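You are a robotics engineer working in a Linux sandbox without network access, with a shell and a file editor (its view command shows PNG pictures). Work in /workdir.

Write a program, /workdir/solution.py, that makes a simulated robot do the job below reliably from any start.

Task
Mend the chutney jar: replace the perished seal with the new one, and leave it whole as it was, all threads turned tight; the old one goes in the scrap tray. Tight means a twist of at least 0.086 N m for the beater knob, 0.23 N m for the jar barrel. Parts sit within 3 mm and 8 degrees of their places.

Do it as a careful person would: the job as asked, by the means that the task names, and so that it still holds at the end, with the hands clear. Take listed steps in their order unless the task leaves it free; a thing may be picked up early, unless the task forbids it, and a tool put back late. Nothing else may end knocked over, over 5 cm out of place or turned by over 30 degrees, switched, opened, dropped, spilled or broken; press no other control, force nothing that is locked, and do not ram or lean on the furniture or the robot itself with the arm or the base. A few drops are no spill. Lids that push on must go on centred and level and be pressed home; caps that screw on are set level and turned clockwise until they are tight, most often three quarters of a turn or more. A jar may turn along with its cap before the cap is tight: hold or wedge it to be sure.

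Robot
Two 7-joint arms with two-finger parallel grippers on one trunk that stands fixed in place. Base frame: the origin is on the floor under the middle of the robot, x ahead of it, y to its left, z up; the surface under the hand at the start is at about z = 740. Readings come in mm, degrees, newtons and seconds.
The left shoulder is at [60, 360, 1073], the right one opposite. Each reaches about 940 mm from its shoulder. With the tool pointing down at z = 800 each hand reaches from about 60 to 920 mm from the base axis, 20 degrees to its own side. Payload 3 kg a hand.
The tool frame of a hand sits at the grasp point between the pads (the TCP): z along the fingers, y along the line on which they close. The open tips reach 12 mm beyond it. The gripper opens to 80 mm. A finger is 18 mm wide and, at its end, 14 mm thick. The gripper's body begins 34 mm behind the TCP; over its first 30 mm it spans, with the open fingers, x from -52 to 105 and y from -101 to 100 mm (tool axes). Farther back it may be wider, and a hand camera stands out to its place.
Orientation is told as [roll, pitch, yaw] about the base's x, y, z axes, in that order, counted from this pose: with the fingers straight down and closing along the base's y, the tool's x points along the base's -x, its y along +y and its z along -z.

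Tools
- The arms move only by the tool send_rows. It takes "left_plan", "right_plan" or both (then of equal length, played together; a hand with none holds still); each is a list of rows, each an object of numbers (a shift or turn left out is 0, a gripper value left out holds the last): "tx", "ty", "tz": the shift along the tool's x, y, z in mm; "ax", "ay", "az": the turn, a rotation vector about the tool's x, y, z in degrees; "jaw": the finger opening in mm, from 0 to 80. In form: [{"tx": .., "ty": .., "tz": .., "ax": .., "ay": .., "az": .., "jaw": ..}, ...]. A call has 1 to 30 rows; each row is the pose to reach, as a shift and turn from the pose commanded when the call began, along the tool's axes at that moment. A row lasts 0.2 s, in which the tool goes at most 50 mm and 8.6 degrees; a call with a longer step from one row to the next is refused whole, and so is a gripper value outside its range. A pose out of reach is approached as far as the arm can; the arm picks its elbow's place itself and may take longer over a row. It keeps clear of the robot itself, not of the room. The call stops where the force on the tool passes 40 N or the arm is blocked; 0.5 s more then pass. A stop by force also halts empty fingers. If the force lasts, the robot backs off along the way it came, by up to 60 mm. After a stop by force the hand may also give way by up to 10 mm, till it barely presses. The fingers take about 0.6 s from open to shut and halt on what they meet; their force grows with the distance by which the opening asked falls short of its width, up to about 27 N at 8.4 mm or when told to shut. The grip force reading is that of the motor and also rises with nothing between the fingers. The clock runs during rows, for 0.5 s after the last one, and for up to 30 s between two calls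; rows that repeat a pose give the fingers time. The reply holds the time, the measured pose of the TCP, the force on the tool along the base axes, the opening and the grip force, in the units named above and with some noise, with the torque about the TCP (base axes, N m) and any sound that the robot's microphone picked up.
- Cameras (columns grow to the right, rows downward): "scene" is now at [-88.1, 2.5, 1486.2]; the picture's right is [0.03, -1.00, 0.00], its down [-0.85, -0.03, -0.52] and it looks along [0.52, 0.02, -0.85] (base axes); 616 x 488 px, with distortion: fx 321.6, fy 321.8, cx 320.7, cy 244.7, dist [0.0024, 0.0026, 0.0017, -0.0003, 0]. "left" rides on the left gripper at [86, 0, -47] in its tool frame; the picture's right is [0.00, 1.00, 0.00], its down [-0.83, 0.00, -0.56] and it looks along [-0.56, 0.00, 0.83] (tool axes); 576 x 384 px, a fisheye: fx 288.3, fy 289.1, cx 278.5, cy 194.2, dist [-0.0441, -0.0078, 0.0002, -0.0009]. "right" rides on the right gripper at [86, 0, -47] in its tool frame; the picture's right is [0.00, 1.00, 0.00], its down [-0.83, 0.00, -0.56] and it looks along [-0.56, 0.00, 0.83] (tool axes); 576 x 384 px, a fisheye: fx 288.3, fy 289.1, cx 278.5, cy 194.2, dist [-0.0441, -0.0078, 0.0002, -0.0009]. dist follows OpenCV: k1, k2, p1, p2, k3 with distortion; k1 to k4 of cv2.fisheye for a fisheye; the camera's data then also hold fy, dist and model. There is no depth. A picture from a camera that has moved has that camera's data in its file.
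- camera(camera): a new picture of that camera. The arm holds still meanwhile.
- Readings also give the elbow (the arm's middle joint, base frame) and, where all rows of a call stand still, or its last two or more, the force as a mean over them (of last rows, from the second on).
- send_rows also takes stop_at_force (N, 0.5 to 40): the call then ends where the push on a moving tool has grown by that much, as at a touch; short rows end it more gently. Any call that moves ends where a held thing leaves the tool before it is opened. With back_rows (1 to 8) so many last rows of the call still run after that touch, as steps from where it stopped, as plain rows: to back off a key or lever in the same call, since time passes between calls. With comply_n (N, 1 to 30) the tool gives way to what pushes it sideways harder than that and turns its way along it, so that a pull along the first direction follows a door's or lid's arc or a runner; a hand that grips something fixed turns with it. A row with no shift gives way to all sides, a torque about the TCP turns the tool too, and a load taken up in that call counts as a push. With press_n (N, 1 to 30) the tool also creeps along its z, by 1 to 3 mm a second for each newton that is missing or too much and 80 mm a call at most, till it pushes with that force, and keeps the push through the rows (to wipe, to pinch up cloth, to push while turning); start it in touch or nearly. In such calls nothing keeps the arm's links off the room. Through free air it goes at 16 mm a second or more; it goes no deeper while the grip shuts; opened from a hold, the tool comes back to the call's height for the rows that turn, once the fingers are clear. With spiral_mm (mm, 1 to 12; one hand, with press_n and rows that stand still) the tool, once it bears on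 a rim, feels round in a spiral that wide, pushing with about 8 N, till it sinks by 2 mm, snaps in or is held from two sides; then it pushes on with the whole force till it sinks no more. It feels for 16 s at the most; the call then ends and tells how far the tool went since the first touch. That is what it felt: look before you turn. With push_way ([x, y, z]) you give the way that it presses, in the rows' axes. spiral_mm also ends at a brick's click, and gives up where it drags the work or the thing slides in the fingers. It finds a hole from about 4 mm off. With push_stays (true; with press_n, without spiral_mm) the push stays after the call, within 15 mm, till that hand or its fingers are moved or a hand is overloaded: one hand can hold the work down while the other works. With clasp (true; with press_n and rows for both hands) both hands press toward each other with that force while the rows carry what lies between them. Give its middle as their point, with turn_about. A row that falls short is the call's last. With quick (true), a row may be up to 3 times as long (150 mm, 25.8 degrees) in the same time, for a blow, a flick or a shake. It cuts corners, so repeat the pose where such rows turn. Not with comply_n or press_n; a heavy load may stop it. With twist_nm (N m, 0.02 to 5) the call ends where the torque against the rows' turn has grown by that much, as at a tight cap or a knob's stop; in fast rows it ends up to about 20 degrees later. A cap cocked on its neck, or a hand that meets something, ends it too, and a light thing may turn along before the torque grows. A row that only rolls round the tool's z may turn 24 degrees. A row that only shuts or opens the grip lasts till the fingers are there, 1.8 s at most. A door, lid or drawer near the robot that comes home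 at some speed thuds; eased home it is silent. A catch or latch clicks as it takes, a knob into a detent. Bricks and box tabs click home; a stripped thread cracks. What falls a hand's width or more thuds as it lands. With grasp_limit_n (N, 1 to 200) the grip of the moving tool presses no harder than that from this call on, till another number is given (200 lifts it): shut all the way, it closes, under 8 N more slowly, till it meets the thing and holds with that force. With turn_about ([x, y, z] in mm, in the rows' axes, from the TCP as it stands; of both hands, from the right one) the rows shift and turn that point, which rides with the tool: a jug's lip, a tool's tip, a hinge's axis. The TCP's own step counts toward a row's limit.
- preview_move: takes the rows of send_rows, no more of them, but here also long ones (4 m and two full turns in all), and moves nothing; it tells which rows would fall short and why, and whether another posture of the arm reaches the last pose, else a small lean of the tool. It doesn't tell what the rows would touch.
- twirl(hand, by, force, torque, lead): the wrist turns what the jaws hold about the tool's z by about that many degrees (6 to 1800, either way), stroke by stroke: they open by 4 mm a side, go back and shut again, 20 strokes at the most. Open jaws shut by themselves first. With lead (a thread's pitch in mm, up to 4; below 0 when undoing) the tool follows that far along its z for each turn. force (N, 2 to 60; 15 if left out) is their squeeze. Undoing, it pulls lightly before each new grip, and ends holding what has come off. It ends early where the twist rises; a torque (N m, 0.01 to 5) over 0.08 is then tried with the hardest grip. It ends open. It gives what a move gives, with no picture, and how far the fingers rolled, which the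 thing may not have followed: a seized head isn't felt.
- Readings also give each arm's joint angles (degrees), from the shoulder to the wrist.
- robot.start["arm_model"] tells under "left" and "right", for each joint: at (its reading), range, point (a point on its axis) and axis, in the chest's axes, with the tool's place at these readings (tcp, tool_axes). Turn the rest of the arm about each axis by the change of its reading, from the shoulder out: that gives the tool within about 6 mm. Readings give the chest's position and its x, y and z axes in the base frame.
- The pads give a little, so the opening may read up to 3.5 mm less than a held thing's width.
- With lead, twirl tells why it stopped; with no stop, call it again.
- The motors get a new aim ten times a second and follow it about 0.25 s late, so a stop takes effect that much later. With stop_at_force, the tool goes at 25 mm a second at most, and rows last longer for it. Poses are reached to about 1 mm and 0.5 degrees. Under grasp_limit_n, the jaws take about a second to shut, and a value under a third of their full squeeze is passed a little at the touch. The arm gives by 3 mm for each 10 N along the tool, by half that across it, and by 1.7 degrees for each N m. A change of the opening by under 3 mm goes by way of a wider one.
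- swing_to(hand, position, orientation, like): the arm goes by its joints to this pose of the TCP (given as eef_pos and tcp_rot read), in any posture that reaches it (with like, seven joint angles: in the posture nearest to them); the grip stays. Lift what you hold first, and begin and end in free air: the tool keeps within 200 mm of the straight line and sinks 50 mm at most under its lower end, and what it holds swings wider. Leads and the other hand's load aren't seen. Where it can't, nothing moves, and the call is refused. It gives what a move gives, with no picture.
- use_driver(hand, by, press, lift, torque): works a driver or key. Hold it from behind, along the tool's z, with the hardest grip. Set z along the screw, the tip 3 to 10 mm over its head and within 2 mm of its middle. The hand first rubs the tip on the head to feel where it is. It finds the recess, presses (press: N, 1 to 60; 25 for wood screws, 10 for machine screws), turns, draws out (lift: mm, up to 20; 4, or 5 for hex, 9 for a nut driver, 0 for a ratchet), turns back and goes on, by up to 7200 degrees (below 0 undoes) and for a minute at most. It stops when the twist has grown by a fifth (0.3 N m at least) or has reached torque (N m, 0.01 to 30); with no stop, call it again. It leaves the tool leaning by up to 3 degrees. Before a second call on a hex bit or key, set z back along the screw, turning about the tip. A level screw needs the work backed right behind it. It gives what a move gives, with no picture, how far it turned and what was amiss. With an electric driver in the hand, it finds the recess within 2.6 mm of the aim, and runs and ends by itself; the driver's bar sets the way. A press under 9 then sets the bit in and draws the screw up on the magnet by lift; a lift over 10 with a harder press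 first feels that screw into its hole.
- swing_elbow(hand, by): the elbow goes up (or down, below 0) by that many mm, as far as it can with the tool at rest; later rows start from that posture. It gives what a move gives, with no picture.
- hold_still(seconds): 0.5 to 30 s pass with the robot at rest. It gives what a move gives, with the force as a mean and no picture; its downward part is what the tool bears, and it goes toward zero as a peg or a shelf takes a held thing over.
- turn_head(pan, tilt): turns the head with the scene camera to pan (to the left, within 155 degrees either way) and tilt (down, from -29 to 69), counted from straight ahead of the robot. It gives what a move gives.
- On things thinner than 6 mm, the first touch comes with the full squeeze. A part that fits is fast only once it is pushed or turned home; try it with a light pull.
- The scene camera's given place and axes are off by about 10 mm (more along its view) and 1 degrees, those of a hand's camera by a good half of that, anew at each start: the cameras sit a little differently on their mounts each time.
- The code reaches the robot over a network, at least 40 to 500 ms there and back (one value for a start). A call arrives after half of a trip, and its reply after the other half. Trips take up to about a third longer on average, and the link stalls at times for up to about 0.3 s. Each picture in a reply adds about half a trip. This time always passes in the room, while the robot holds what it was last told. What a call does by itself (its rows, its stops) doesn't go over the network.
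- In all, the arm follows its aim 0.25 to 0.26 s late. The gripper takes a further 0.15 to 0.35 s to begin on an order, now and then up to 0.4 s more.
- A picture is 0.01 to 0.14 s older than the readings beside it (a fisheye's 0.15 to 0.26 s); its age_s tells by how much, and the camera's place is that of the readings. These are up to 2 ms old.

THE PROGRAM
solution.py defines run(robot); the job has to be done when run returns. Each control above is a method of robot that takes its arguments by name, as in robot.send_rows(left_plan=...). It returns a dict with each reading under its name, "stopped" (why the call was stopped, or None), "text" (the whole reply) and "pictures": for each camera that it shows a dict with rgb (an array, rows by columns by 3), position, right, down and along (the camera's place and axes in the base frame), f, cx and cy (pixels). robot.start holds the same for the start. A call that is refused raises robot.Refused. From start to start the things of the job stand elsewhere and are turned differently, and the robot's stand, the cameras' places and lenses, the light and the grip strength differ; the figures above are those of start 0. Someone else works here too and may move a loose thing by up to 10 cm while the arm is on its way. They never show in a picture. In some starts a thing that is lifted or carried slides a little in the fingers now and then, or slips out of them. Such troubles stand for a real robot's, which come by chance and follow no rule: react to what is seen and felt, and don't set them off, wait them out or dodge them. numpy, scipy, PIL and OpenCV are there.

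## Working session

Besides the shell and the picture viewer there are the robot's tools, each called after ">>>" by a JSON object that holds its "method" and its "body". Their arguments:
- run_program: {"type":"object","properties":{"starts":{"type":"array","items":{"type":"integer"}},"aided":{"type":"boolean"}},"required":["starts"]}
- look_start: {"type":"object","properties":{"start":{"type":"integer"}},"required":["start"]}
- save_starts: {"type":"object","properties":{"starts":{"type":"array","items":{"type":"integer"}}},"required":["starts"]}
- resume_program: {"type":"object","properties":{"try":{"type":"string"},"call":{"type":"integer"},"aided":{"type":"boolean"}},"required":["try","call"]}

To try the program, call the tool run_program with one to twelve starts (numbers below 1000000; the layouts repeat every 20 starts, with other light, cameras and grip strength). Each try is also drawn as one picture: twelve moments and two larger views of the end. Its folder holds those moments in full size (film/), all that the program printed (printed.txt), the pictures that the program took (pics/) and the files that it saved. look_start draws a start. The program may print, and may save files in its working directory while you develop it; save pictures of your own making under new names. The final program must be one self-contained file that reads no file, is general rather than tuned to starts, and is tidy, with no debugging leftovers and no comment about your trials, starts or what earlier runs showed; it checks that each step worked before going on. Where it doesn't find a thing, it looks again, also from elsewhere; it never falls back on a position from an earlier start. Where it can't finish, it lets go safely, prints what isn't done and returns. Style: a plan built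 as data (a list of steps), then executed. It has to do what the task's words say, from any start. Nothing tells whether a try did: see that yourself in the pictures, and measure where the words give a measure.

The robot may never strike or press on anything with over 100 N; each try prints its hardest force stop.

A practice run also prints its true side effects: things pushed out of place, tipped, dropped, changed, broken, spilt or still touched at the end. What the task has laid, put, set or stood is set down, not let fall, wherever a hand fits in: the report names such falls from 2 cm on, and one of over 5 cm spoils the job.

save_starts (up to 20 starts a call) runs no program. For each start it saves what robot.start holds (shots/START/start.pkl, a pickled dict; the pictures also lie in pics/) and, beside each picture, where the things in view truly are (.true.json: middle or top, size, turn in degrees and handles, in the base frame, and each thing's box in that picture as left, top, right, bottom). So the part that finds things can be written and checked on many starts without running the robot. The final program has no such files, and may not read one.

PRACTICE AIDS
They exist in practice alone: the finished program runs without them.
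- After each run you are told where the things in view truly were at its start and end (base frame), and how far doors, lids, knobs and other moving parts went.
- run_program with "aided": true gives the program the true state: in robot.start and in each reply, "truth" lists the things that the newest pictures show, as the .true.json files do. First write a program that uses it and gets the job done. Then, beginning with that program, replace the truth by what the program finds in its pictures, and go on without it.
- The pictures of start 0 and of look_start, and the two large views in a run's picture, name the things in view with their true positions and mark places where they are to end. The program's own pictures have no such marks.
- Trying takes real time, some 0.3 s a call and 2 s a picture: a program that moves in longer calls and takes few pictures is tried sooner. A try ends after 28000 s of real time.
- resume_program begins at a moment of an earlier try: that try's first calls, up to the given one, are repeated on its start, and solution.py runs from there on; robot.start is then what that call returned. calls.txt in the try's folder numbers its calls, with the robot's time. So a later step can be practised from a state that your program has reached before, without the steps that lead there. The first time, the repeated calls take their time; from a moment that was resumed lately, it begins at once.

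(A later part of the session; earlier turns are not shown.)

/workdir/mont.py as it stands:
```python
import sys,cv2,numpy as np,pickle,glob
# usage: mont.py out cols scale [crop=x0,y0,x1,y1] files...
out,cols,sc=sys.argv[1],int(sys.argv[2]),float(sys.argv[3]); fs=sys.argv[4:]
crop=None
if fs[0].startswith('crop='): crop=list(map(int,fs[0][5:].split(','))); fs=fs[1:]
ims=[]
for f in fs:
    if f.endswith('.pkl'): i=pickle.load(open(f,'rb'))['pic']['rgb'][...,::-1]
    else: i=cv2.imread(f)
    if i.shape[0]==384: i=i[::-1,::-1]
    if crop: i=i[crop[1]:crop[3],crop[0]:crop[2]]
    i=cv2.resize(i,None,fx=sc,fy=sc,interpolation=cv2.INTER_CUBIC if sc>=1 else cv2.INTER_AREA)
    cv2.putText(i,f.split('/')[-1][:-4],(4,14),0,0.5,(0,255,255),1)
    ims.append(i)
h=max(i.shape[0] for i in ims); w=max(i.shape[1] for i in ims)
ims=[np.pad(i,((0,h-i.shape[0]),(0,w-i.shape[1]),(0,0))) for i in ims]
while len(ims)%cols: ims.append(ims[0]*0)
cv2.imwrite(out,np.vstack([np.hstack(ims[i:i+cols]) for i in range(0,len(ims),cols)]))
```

View /workdir/tmp/b.png

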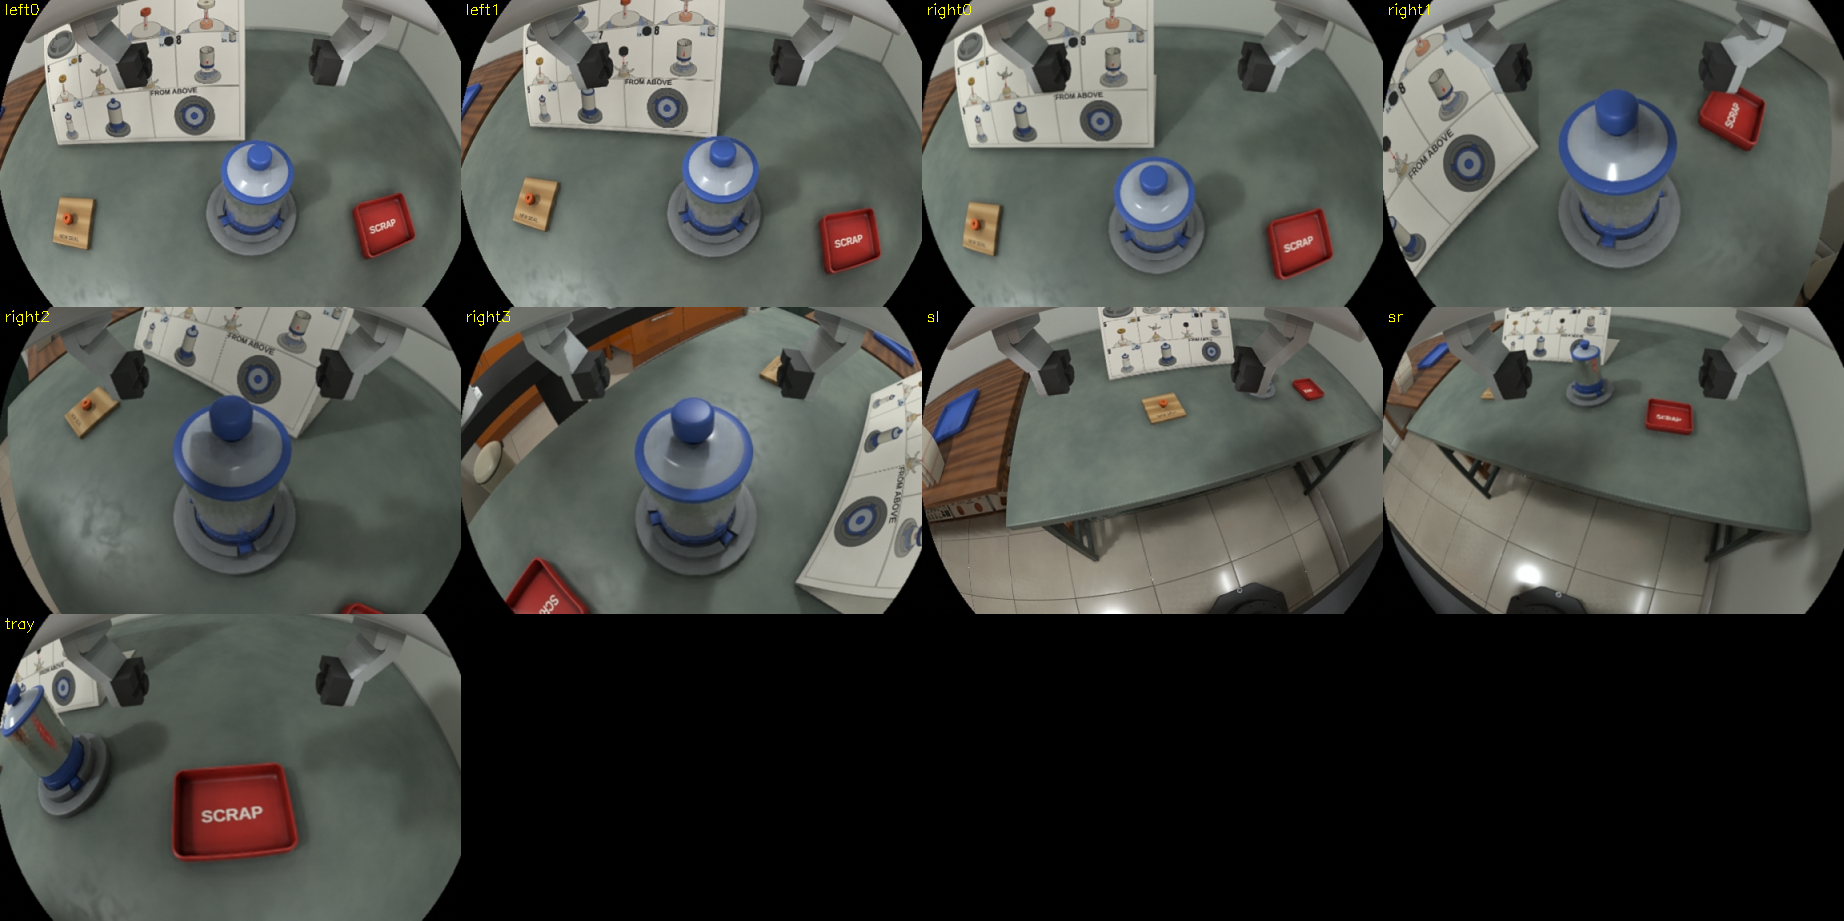

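```bash
cd /workdir; python3 mont.py tmp/b.png 3 3 crop=190,90,400,350 runs/012_start0/right2.pkl runs/012_start1/left1.pkl runs/012_start13/left3.pkl runs/012_start0/board1.pkl runs/012_start1/board1.pkl runs/012_start13/board0.pkl
```

```text
(no output)
```

View /workdir/tmp/b.png

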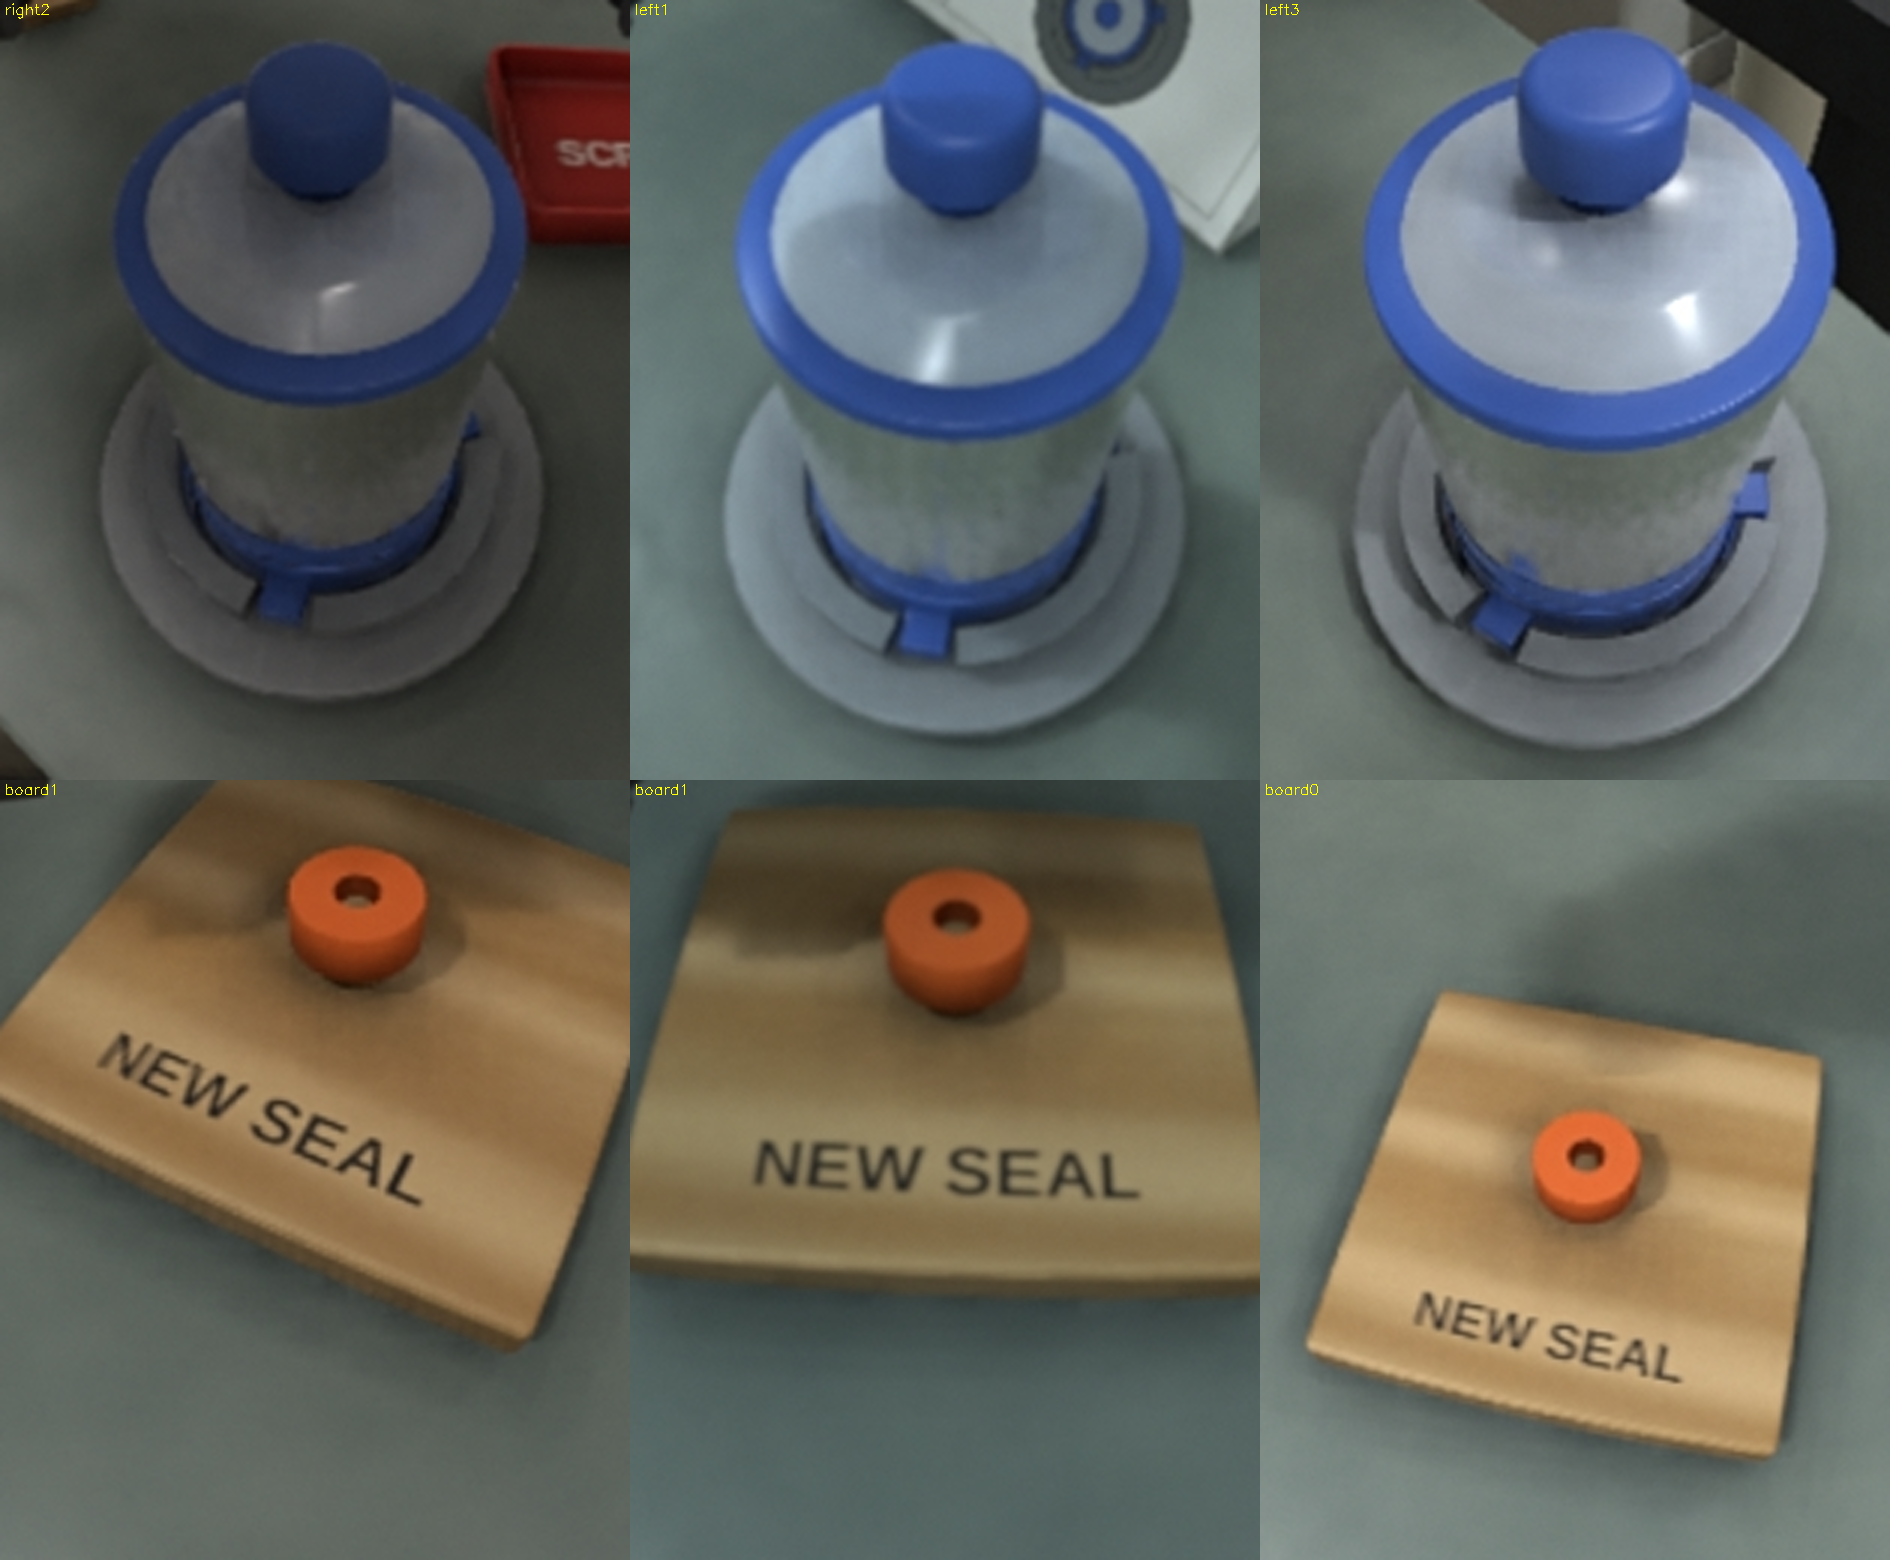

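```bash
cd /workdir; ls; ls runs; cat lib1.py; cat mont.py; cat solution.py
```

```text
__pycache__
ik.py
lib0.py
lib1.py
mont.py
pics
runs
shots
solution.py
start0
tmp
002_start5
003_start5
004_start5
005_start5
006_start5
007_start5
008_start5
009_start5
010_start5
011_start5
012_start0
012_start1
012_start13
012_start2
import numpy as np, cv2, pickle, json
from scipy.spatial.transform import Rotation as Rot
R0=np.diag([-1.,1,-1])
def rot(rpy): return Rot.from_euler('xyz',rpy,degrees=True).as_matrix()@R0
def rpy_of(R): return Rot.from_matrix(R@R0.T).as_euler('xyz',degrees=True)
def down(yaw): return rot([0,0,yaw])
def side(phi,al):
    phi,al=np.radians([phi,al])
    z=np.array([np.cos(phi)*np.cos(al),np.sin(phi)*np.cos(al),-np.sin(al)])
    y=np.array([np.sin(phi),-np.cos(phi),0])
    return np.column_stack([np.cross(y,z),y,z])
class Bot:
    def __init__(s,robot):
        s.r=robot; s.last=robot.start; s.truth={}; s.note(robot.start)
        s.L=Arm(s,'left'); s.R=Arm(s,'right')
    def note(s,rep):
        if 'left_eef_pos' in rep: s.last=rep
        for x in rep.get('truth') or []: s.truth[x['name']]=x
        return rep
    def pic(s,c,name=None):
        rep=s.note(s.r.camera(camera=c)); p=rep['pictures'][c]
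        if name: pickle.dump(dict(pic=p,truth=rep.get('truth'),rep={k:v for k,v in s.last.items() if k!='pictures'},cam=c),open(name+'.pkl','wb'))
        return p
    def tr(s,*names):
        print('      ',[(n,t['centre'],t['yaw'],t['tilt']) for n,t in s.truth.items() if any(x in n for x in names)])
class Arm:
    def __init__(s,b,h): s.b=b; s.h=h; s.sync()
    def get(s,k): return s.b.last[s.h+'_'+k]
    @property
    def p(s): return np.array(s.get('eef_pos'),float)
    @property
    def M(s): return rot(s.get('tcp_rot'))
    @property
    def yaw(s):
        j=s.get('joint angles')[6]; g=30-j if s.h=='right' else j-30
        y=rpy_of(s.aR)[2]; return y+360*round((g-y)/360)
    def sync(s): s.ap=s.p; s.aR=s.M
    def show(s,tag=''):
        l=s.b.last; st=l['stopped']
        print(tag,s.h[0],'t',l['t'],'p',s.get('eef_pos'),'r',s.get('tcp_rot'),'F',l.get(s.h+'_mean force',s.get('ft_force')),'T',s.get('wrist_torque'),'w',s.get('gripper_width'),'g',s.get('gripper_force'),('STOP '+st[:90]) if st else '',[ (k,v) for k,v in l.items() if 'sound' in k or 'heard' in k or 'reach' in k or 'micro' in k] or '')
    def send(s,poses,jaw=None,**k):
        rows=[]
        for p,R in poses:
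            d=s.aR.T@(p-s.ap); v=Rot.from_matrix(s.aR.T@R).as_rotvec(degrees=True)
            r=dict(zip(('tx','ty','tz','ax','ay','az'),map(float,np.r_[d,v])))
            if jaw is not None: r['jaw']=float(jaw)
            rows.append(r)
        rep=s.b.note(s.b.r.send_rows(**{s.h+'_plan':rows},**k))
        s.ap,s.aR=poses[-1]
        if rep['stopped'] or 'press_n' in k or 'out of reach' in rep['text']: s.sync()
        elif np.linalg.norm(s.get('ft_force'))<2:
            s.ap=s.ap+0.25*(s.p-s.ap)
            s.aR=Rot.from_rotvec(0.25*Rot.from_matrix(s.M@s.aR.T).as_rotvec()).as_matrix()@s.aR
        return rep
    def go(s,p=None,R=None,jaw=None,step=30,astep=8,hold=0,**k):
        p0,Ra=s.ap,s.aR
        p=p0 if p is None else np.array(p,float)
        if R is None: rv=np.zeros(3)
        elif np.isscalar(R):
            dy=R-s.yaw; rv=None
            if abs(dy)>150:
                s.go(p0+(p-p0)/2,s.yaw+dy/2,jaw,step,astep,0,**k); return s.go(p,R,jaw,step,astep,hold,**k)
            rv=Rot.from_matrix(Ra.T@down(R)).as_rotvec(degrees=True)
        else: rv=Rot.from_matrix(Ra.T@R).as_rotvec(degrees=True)
        n=int(max(1,np.ceil(np.linalg.norm(p-p0)/step),np.ceil(np.linalg.norm(rv)/astep)))
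        poses=[(p0+(p-p0)*i/n,Ra@Rot.from_rotvec(rv*i/n,degrees=True).as_matrix()) for i in list(range(1,n+1))+[n]*hold]
        for i in range(0,len(poses),30):
            rep=s.send(poses[i:i+30],jaw,**k)
            if rep['stopped'] or 'out of reach' in rep['text']: break
        return rep
    def z(s,z,**k): return s.go([*s.ap[:2],z],**k)
    def jaw(s,w,**k): return s.go(jaw=w,**k)
    def swing(s,p,R,like=None):
        k={} if like is None else dict(like=like)
        rep=s.b.note(s.b.r.swing_to(hand=s.h,position=[float(x) for x in p],orientation=[float(x) for x in rpy_of(R)],**k)); s.ap=np.array(p,float); s.aR=R
        return rep
    def twirl(s,**k):
        rep=s.b.note(s.b.r.twirl(hand=s.h,**k)); s.sync()
        print('twirl',k,{a:rep.get(a) for a in ('fingers rolled','strokes','stopped')},[l for l in rep['text'].split('\n')[21:]]); s.show()
        return rep
    def pic(s,name=None): return s.b.pic(s.h,name)
import sys,cv2,numpy as np,pickle,glob
# usage: mont.py out cols scale [crop=x0,y0,x1,y1] files...
out,cols,sc=sys.argv[1],int(sys.argv[2]),float(sys.argv[3]); fs=sys.argv[4:]
crop=None
if fs[0].startswith('crop='): crop=list(map(int,fs[0][5:].split(','))); fs=fs[1:]
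ims=[]
for f in fs:
    if f.endswith('.pkl'): i=pickle.load(open(f,'rb'))['pic']['rgb'][...,::-1]
    else: i=cv2.imread(f)
    if i.shape[0]==384: i=i[::-1,::-1]
    if crop: i=i[crop[1]:crop[3],crop[0]:crop[2]]
    i=cv2.resize(i,None,fx=sc,fy=sc,interpolation=cv2.INTER_CUBIC if sc>=1 else cv2.INTER_AREA)
    cv2.putText(i,f.split('/')[-1][:-4],(4,14),0,0.5,(0,255,255),1)
    ims.append(i)
h=max(i.shape[0] for i in ims); w=max(i.shape[1] for i in ims)
ims=[np.pad(i,((0,h-i.shape[0]),(0,w-i.shape[1]),(0,0))) for i in ims]
while len(ims)%cols: ims.append(ims[0]*0)
cv2.imwrite(out,np.vstack([np.hstack(ims[i:i+cols]) for i in range(0,len(ims),cols)]))
import sys,os,time
sys.path.insert(0,'/workdir')
from lib1 import *
def run(robot):
    b=Bot(robot); L,R=b.L,b.R
    print(time.ctime())
    J=np.array(b.truth['jar holder']['centre'][:2]); B=np.array(b.truth['spares board']['centre'][:2]); T=np.array(b.truth['scrap tray']['centre'][:2])
    L.go([400,330,1090],-15,hold=1); R.go([400,-250,1090],15,hold=1); L.pic('sl'); R.pic('sr')
    for A,s in ((R,1),(L,-1)):
        A.go([*J,1000],0,step=45,hold=1); A.pic(A.h+'0')
        A.go([*J,925],-50*s,step=45,astep=23,quick=True,hold=1); A.pic(A.h+'1')
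        A.go([*J,925],40*s,astep=23,hold=1); A.pic(A.h+'2')
        A.go([*J,925],130*s,astep=23,hold=1); A.pic(A.h+'3')
        A.go([*J,960],0,astep=23,quick=True)
        if s==1:
            A.go([*T,900],0,step=45,hold=1); A.pic('tray'); A.go([400,-300,1090],step=45)
        else:
            A.go([B[0]-10,B[1],960],0,step=45); A.go([*B,860],0,step=45,hold=1); A.pic('board0'); A.z(800,hold=1); A.pic('board1')
    print(time.ctime())
```

```bash
cd /workdir; cat ik.py; ls runs/012_start0 runs/012_start0/pics; cat runs/012_start0/printed.txt | head -80; cat shots/0/pics/000_scene.true.json
```

```text
import numpy as np,pickle
from scipy.spatial.transform import Rotation as Rot
from scipy.optimize import least_squares
st=pickle.load(open('shots/0/start.pkl','rb'))
def fk(h,q):
    m=st['arm_model'][h]; R=np.eye(3); t=np.zeros(3); pts=[]
    for a,p,u,v in zip(m['at'],m['point'],m['axis'],q):
        p=np.array(p); pts.append(R@p+t)
        Q=Rot.from_rotvec(np.array(u)/np.linalg.norm(u)*np.radians(v-a)).as_matrix()
        t=t+R@(p-Q@p); R=R@Q
    c=np.array([0,0,1073.])
    return R@np.array(m['tcp'])+t+c, R@np.array(m['tool_axes']).T, np.array(pts)+c
def side(phi,al,up):
    phi,al=np.radians([phi,al])
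    z=np.array([np.cos(phi)*np.cos(al),np.sin(phi)*np.cos(al),-np.sin(al)])
    y=np.array([-np.sin(phi),np.cos(phi),0])*(-1 if up else 1)
    return np.column_stack([np.cross(y,z),y,z])
def ik(h,p,R,q0):
    rg=np.array(st['arm_model'][h]['range']); mid=rg.mean(1); half=(rg[:,1]-rg[:,0])/2
    def f(q):
        a,B,pts=fk(h,q)
        return np.r_[a-p,Rot.from_matrix(B@R.T).as_rotvec(degrees=True)*3,((q-mid)/half)**3*2,max(0,1050-pts[3][2])*0.02]
    r=least_squares(f,np.clip(q0,rg[:,0]+1,rg[:,1]-1),bounds=(rg[:,0],rg[:,1]))
    a,B,pts=fk(h,r.x)
    return r.x,np.linalg.norm(r.fun[:6]),np.min(half-abs(r.x-mid)),pts
if __name__=='__main__':
    np.set_printoptions(suppress=True,precision=0,linewidth=200)
    h='right'
    for up in (0,1):
      for phi in (60,75,90,105):
        for J in [(412,97),(465,-62),(762,-71),(701,121),(600,0)]:
            R=side(phi,12,up); p=np.array([*J,810 if up else 850])-R[:,2]*10
            best=None
            for q0 in ([0,30,0,110,-90,60,0],[0,30,0,110,90,60,0],[0,30,0,110,-90,60,-150],[0,30,0,110,90,60,-150],[0,30,0,110,-90,60,100],[0,30,0,110,90,60,100]):
                r=ik(h,p,R,np.array(q0,float))
                if r[1]<1 and (best is None or r[2]>best[2]): best=r
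            print(up,phi,J,None if best is None else (best[0],round(best[2]),best[3][3],best[3][5],best[3][6]))
runs/012_start0:
board0.pkl
board1.pkl
calls.txt
film
film.png
left0.pkl
left1.pkl
left2.pkl
left3.pkl
pics
printed.txt
right0.pkl
right1.pkl
right2.pkl
right3.pkl
sl.pkl
solution.py
sr.pkl
tray.pkl

runs/012_start0/pics:
000_left.json
000_left.png
000_right.json
000_right.png
000_scene.json
000_scene.png
003_left.json
003_left.png
005_right.json
005_right.png
007_right.json
007_right.png
009_right.json
009_right.png
012_right.json
012_right.png
014_right.json
014_right.png
018_right.json
018_right.png
022_left.json
022_left.png
024_left.json
024_left.png
026_left.json
026_left.png
028_left.json
028_left.png
034_left.json
034_left.png
036_left.json
036_left.png
Tue Dec 22 06:49:35 2026
Tue Dec 22 06:50:32 2026
{"time_s": 0.0, "things": [{"name": "jar holder", "centre": [465.0, -62.0, 754.0], "size": [128.0, 128.0, 28.0], "yaw": -64.0, "tilt": 0, "foot_top_z": [740.0, 768.0], "box": [327, 196, 371, 232]}, {"name": "jar foot", "centre": [460.0, -64.0, 790.0], "size": [84.0, 80.0, 73.0], "yaw": -64.0, "tilt": 0, "foot_top_z": [754.0, 827.0], "box": [333, 203, 362, 223]}, {"name": "new seal", "centre": [555.0, 230.0, 760.0], "size": [19.0, 20.0, 9.0], "yaw": -116.0, "tilt": 0, "foot_top_z": [756.0, 765.0], "box": [247, 180, 255, 186]}, {"name": "jar barrel", "centre": [465.0, -62.0, 822.0], "size": [68.0, 69.0, 88.0], "yaw": -64.0, "tilt": 0, "foot_top_z": [778.0, 866.0], "box": [337, 186, 365, 215]}, {"name": "chutney jar lid", "centre": [465.0, -62.0, 879.0], "size": [70.0, 70.0, 39.0], "yaw": -64.0, "tilt": 0, "foot_top_z": [859.0, 898.0], "box": [338, 173, 366, 195]}, {"name": "scrap", "top": [646.0, -69.0, 744.0], "size": [104.0, 84.0], "yaw": -49.0}, {"name":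 "chutney jar leaflet", "centre": [834.0, 221.0, 873.0], "size": [420.0, 193.0, 265.0], "yaw": -91.0, "tilt": 0, "foot_top_z": [740.0, 1005.0], "box": [182, 35, 327, 147]}, {"name": "spares board", "centre": [555.0, 230.0, 751.0], "size": [90.0, 90.0, 22.0], "yaw": -116.0, "tilt": 0, "foot_top_z": [740.0, 762.0], "box": [230, 170, 272, 203]}, {"name": "scrap tray", "centre": [646.0, -69.0, 751.0], "size": [110.0, 90.0, 22.0], "yaw": -49.0, "tilt": 0, "foot_top_z": [740.0, 762.0], "box": [328, 148, 372, 178]}]}
```

```bash
cd /workdir; python3 mont.py tmp/m.png 3 1 runs/012_start0/{sl,sr,right0,right1,right2,right3,tray,board0,board1}.pkl; cat runs/012_start0/pics/005_right.json
```

```text
{"position": [316.9, -273.1, 1137.6], "right": [-0.2597, 0.9656, -0.0008], "down": [0.7987, 0.2153, 0.5618], "along": [0.5427, 0.1454, -0.8273], "f": 288.3, "cx": 278.5, "cy": 194.2, "fy": 289.1, "dist": [-0.0441, -0.0078, 0.0002, -0.0009], "model": "fisheye", "age_s": 0.217}
```

View /workdir/tmp/m.png

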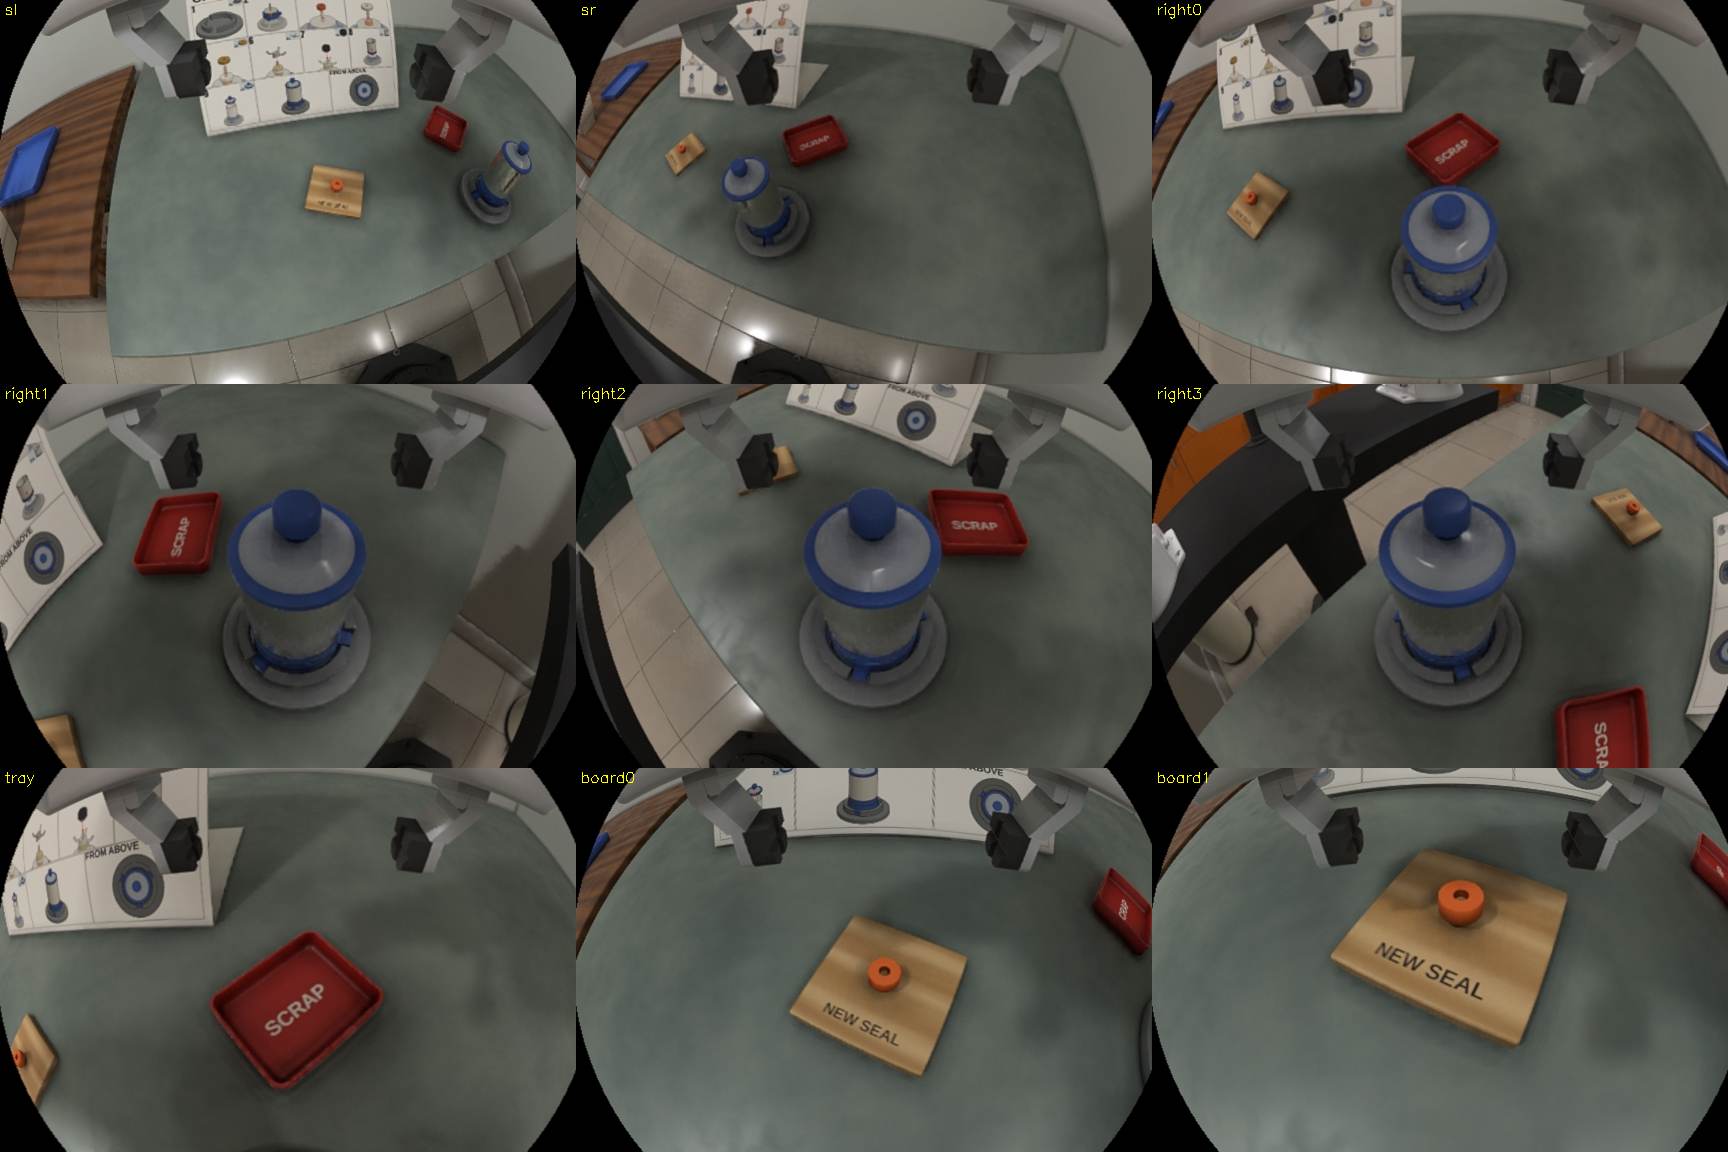

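View /workdir/start0/pics/000_scene.png

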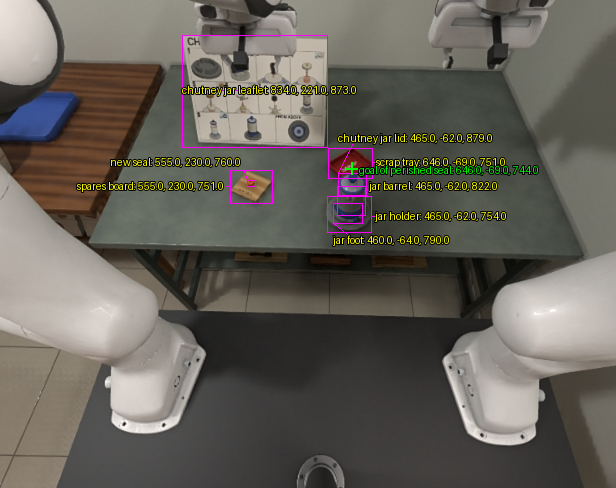

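```bash
cd /workdir; cat > tmp/ortho20.py <<'E'
import pickle,json,numpy as np,cv2
def project(c,P):
    d=(P-np.array(c['position']))@np.array([c['right'],c['down'],c['along']]).T
    x,y=d[...,0]/d[...,2],d[...,1]/d[...,2]
    k1,k2,p1,p2,k3=c['dist']; r=x*x+y*y; s=1+k1*r+k2*r*r+k3*r**3
    return np.stack([c['f']*(x*s+2*p1*x*y+p2*(r+2*x*x))+c['cx'],c['fy']*(y*s+p1*(r+2*y*y)+2*p2*x*y)+c['cy']],-1)
ims=[]
for s in range(20):
    st=pickle.load(open(f'shots/{s}/start.pkl','rb')); c=st['pictures']['scene']
    X,Y=np.meshgrid(np.arange(1100,200,-3.5),np.arange(700,-700,-3.5),indexing='ij')
    uv=project(c,np.stack([X,Y,X*0+740],-1)).astype(np.float32)
    o=cv2.remap(c['rgb'][...,::-1].copy(),uv[...,0],uv[...,1],cv2.INTER_LINEAR)
    for sy in (360,-360): cv2.circle(o,(int((700-sy)/3.5),int((1100-60)/3.5)),int(770/3.5),(0,255,255),1)
    cv2.line(o,(0,int((1100-400)/3.5)),(400,int((1100-400)/3.5)),(255,255,0),1)
    cv2.putText(o,str(s),(4,20),0,0.7,(0,255,255),2); ims.append(o)
    T={t['name']:t for t in json.load(open(f'shots/{s}/pics/000_scene.true.json'))['things']}
    g=lambda n:np.array(T[n]['centre'][:2]) if n in T else np.array([np.nan]*2)
    J,B,S,Lf=g('jar holder'),g('spares board'),g('scrap tray'),g('chutney jar leaflet')
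    dl=lambda p:round(float(np.hypot(*(p-[60,360]))),0); dr=lambda p:round(float(np.hypot(*(p-[60,-360]))),0)
    print(s,'J',J,dl(J),dr(J),'B',B,dl(B),dr(B),'T',S,dl(S),dr(S),'Lf',Lf,T['chutney jar leaflet']['yaw'])
cv2.imwrite('tmp/m.png',np.vstack([np.hstack(ims[i:i+4]) for i in range(0,20,4)]))
E
python3 tmp/ortho20.py
```

```text
0 J [465. -62.] 585.0 503.0 B [555. 230.] 512.0 770.0 T [646. -69.] 726.0 654.0 Lf [834. 221.] -91.0Traceback (most recent call last):
  File "/workdir/tmp/ortho20.py", line 20, in <module>
    print(s,'J',J,dl(J),dr(J),'B',B,dl(B),dr(B),'T',S,dl(S),dr(S),'Lf',Lf,T['chutney jar leaflet']['yaw'])
                                                                          ~^^^^^^^^^^^^^^^^^^^^^^^
KeyError: 'chutney jar leaflet'
```

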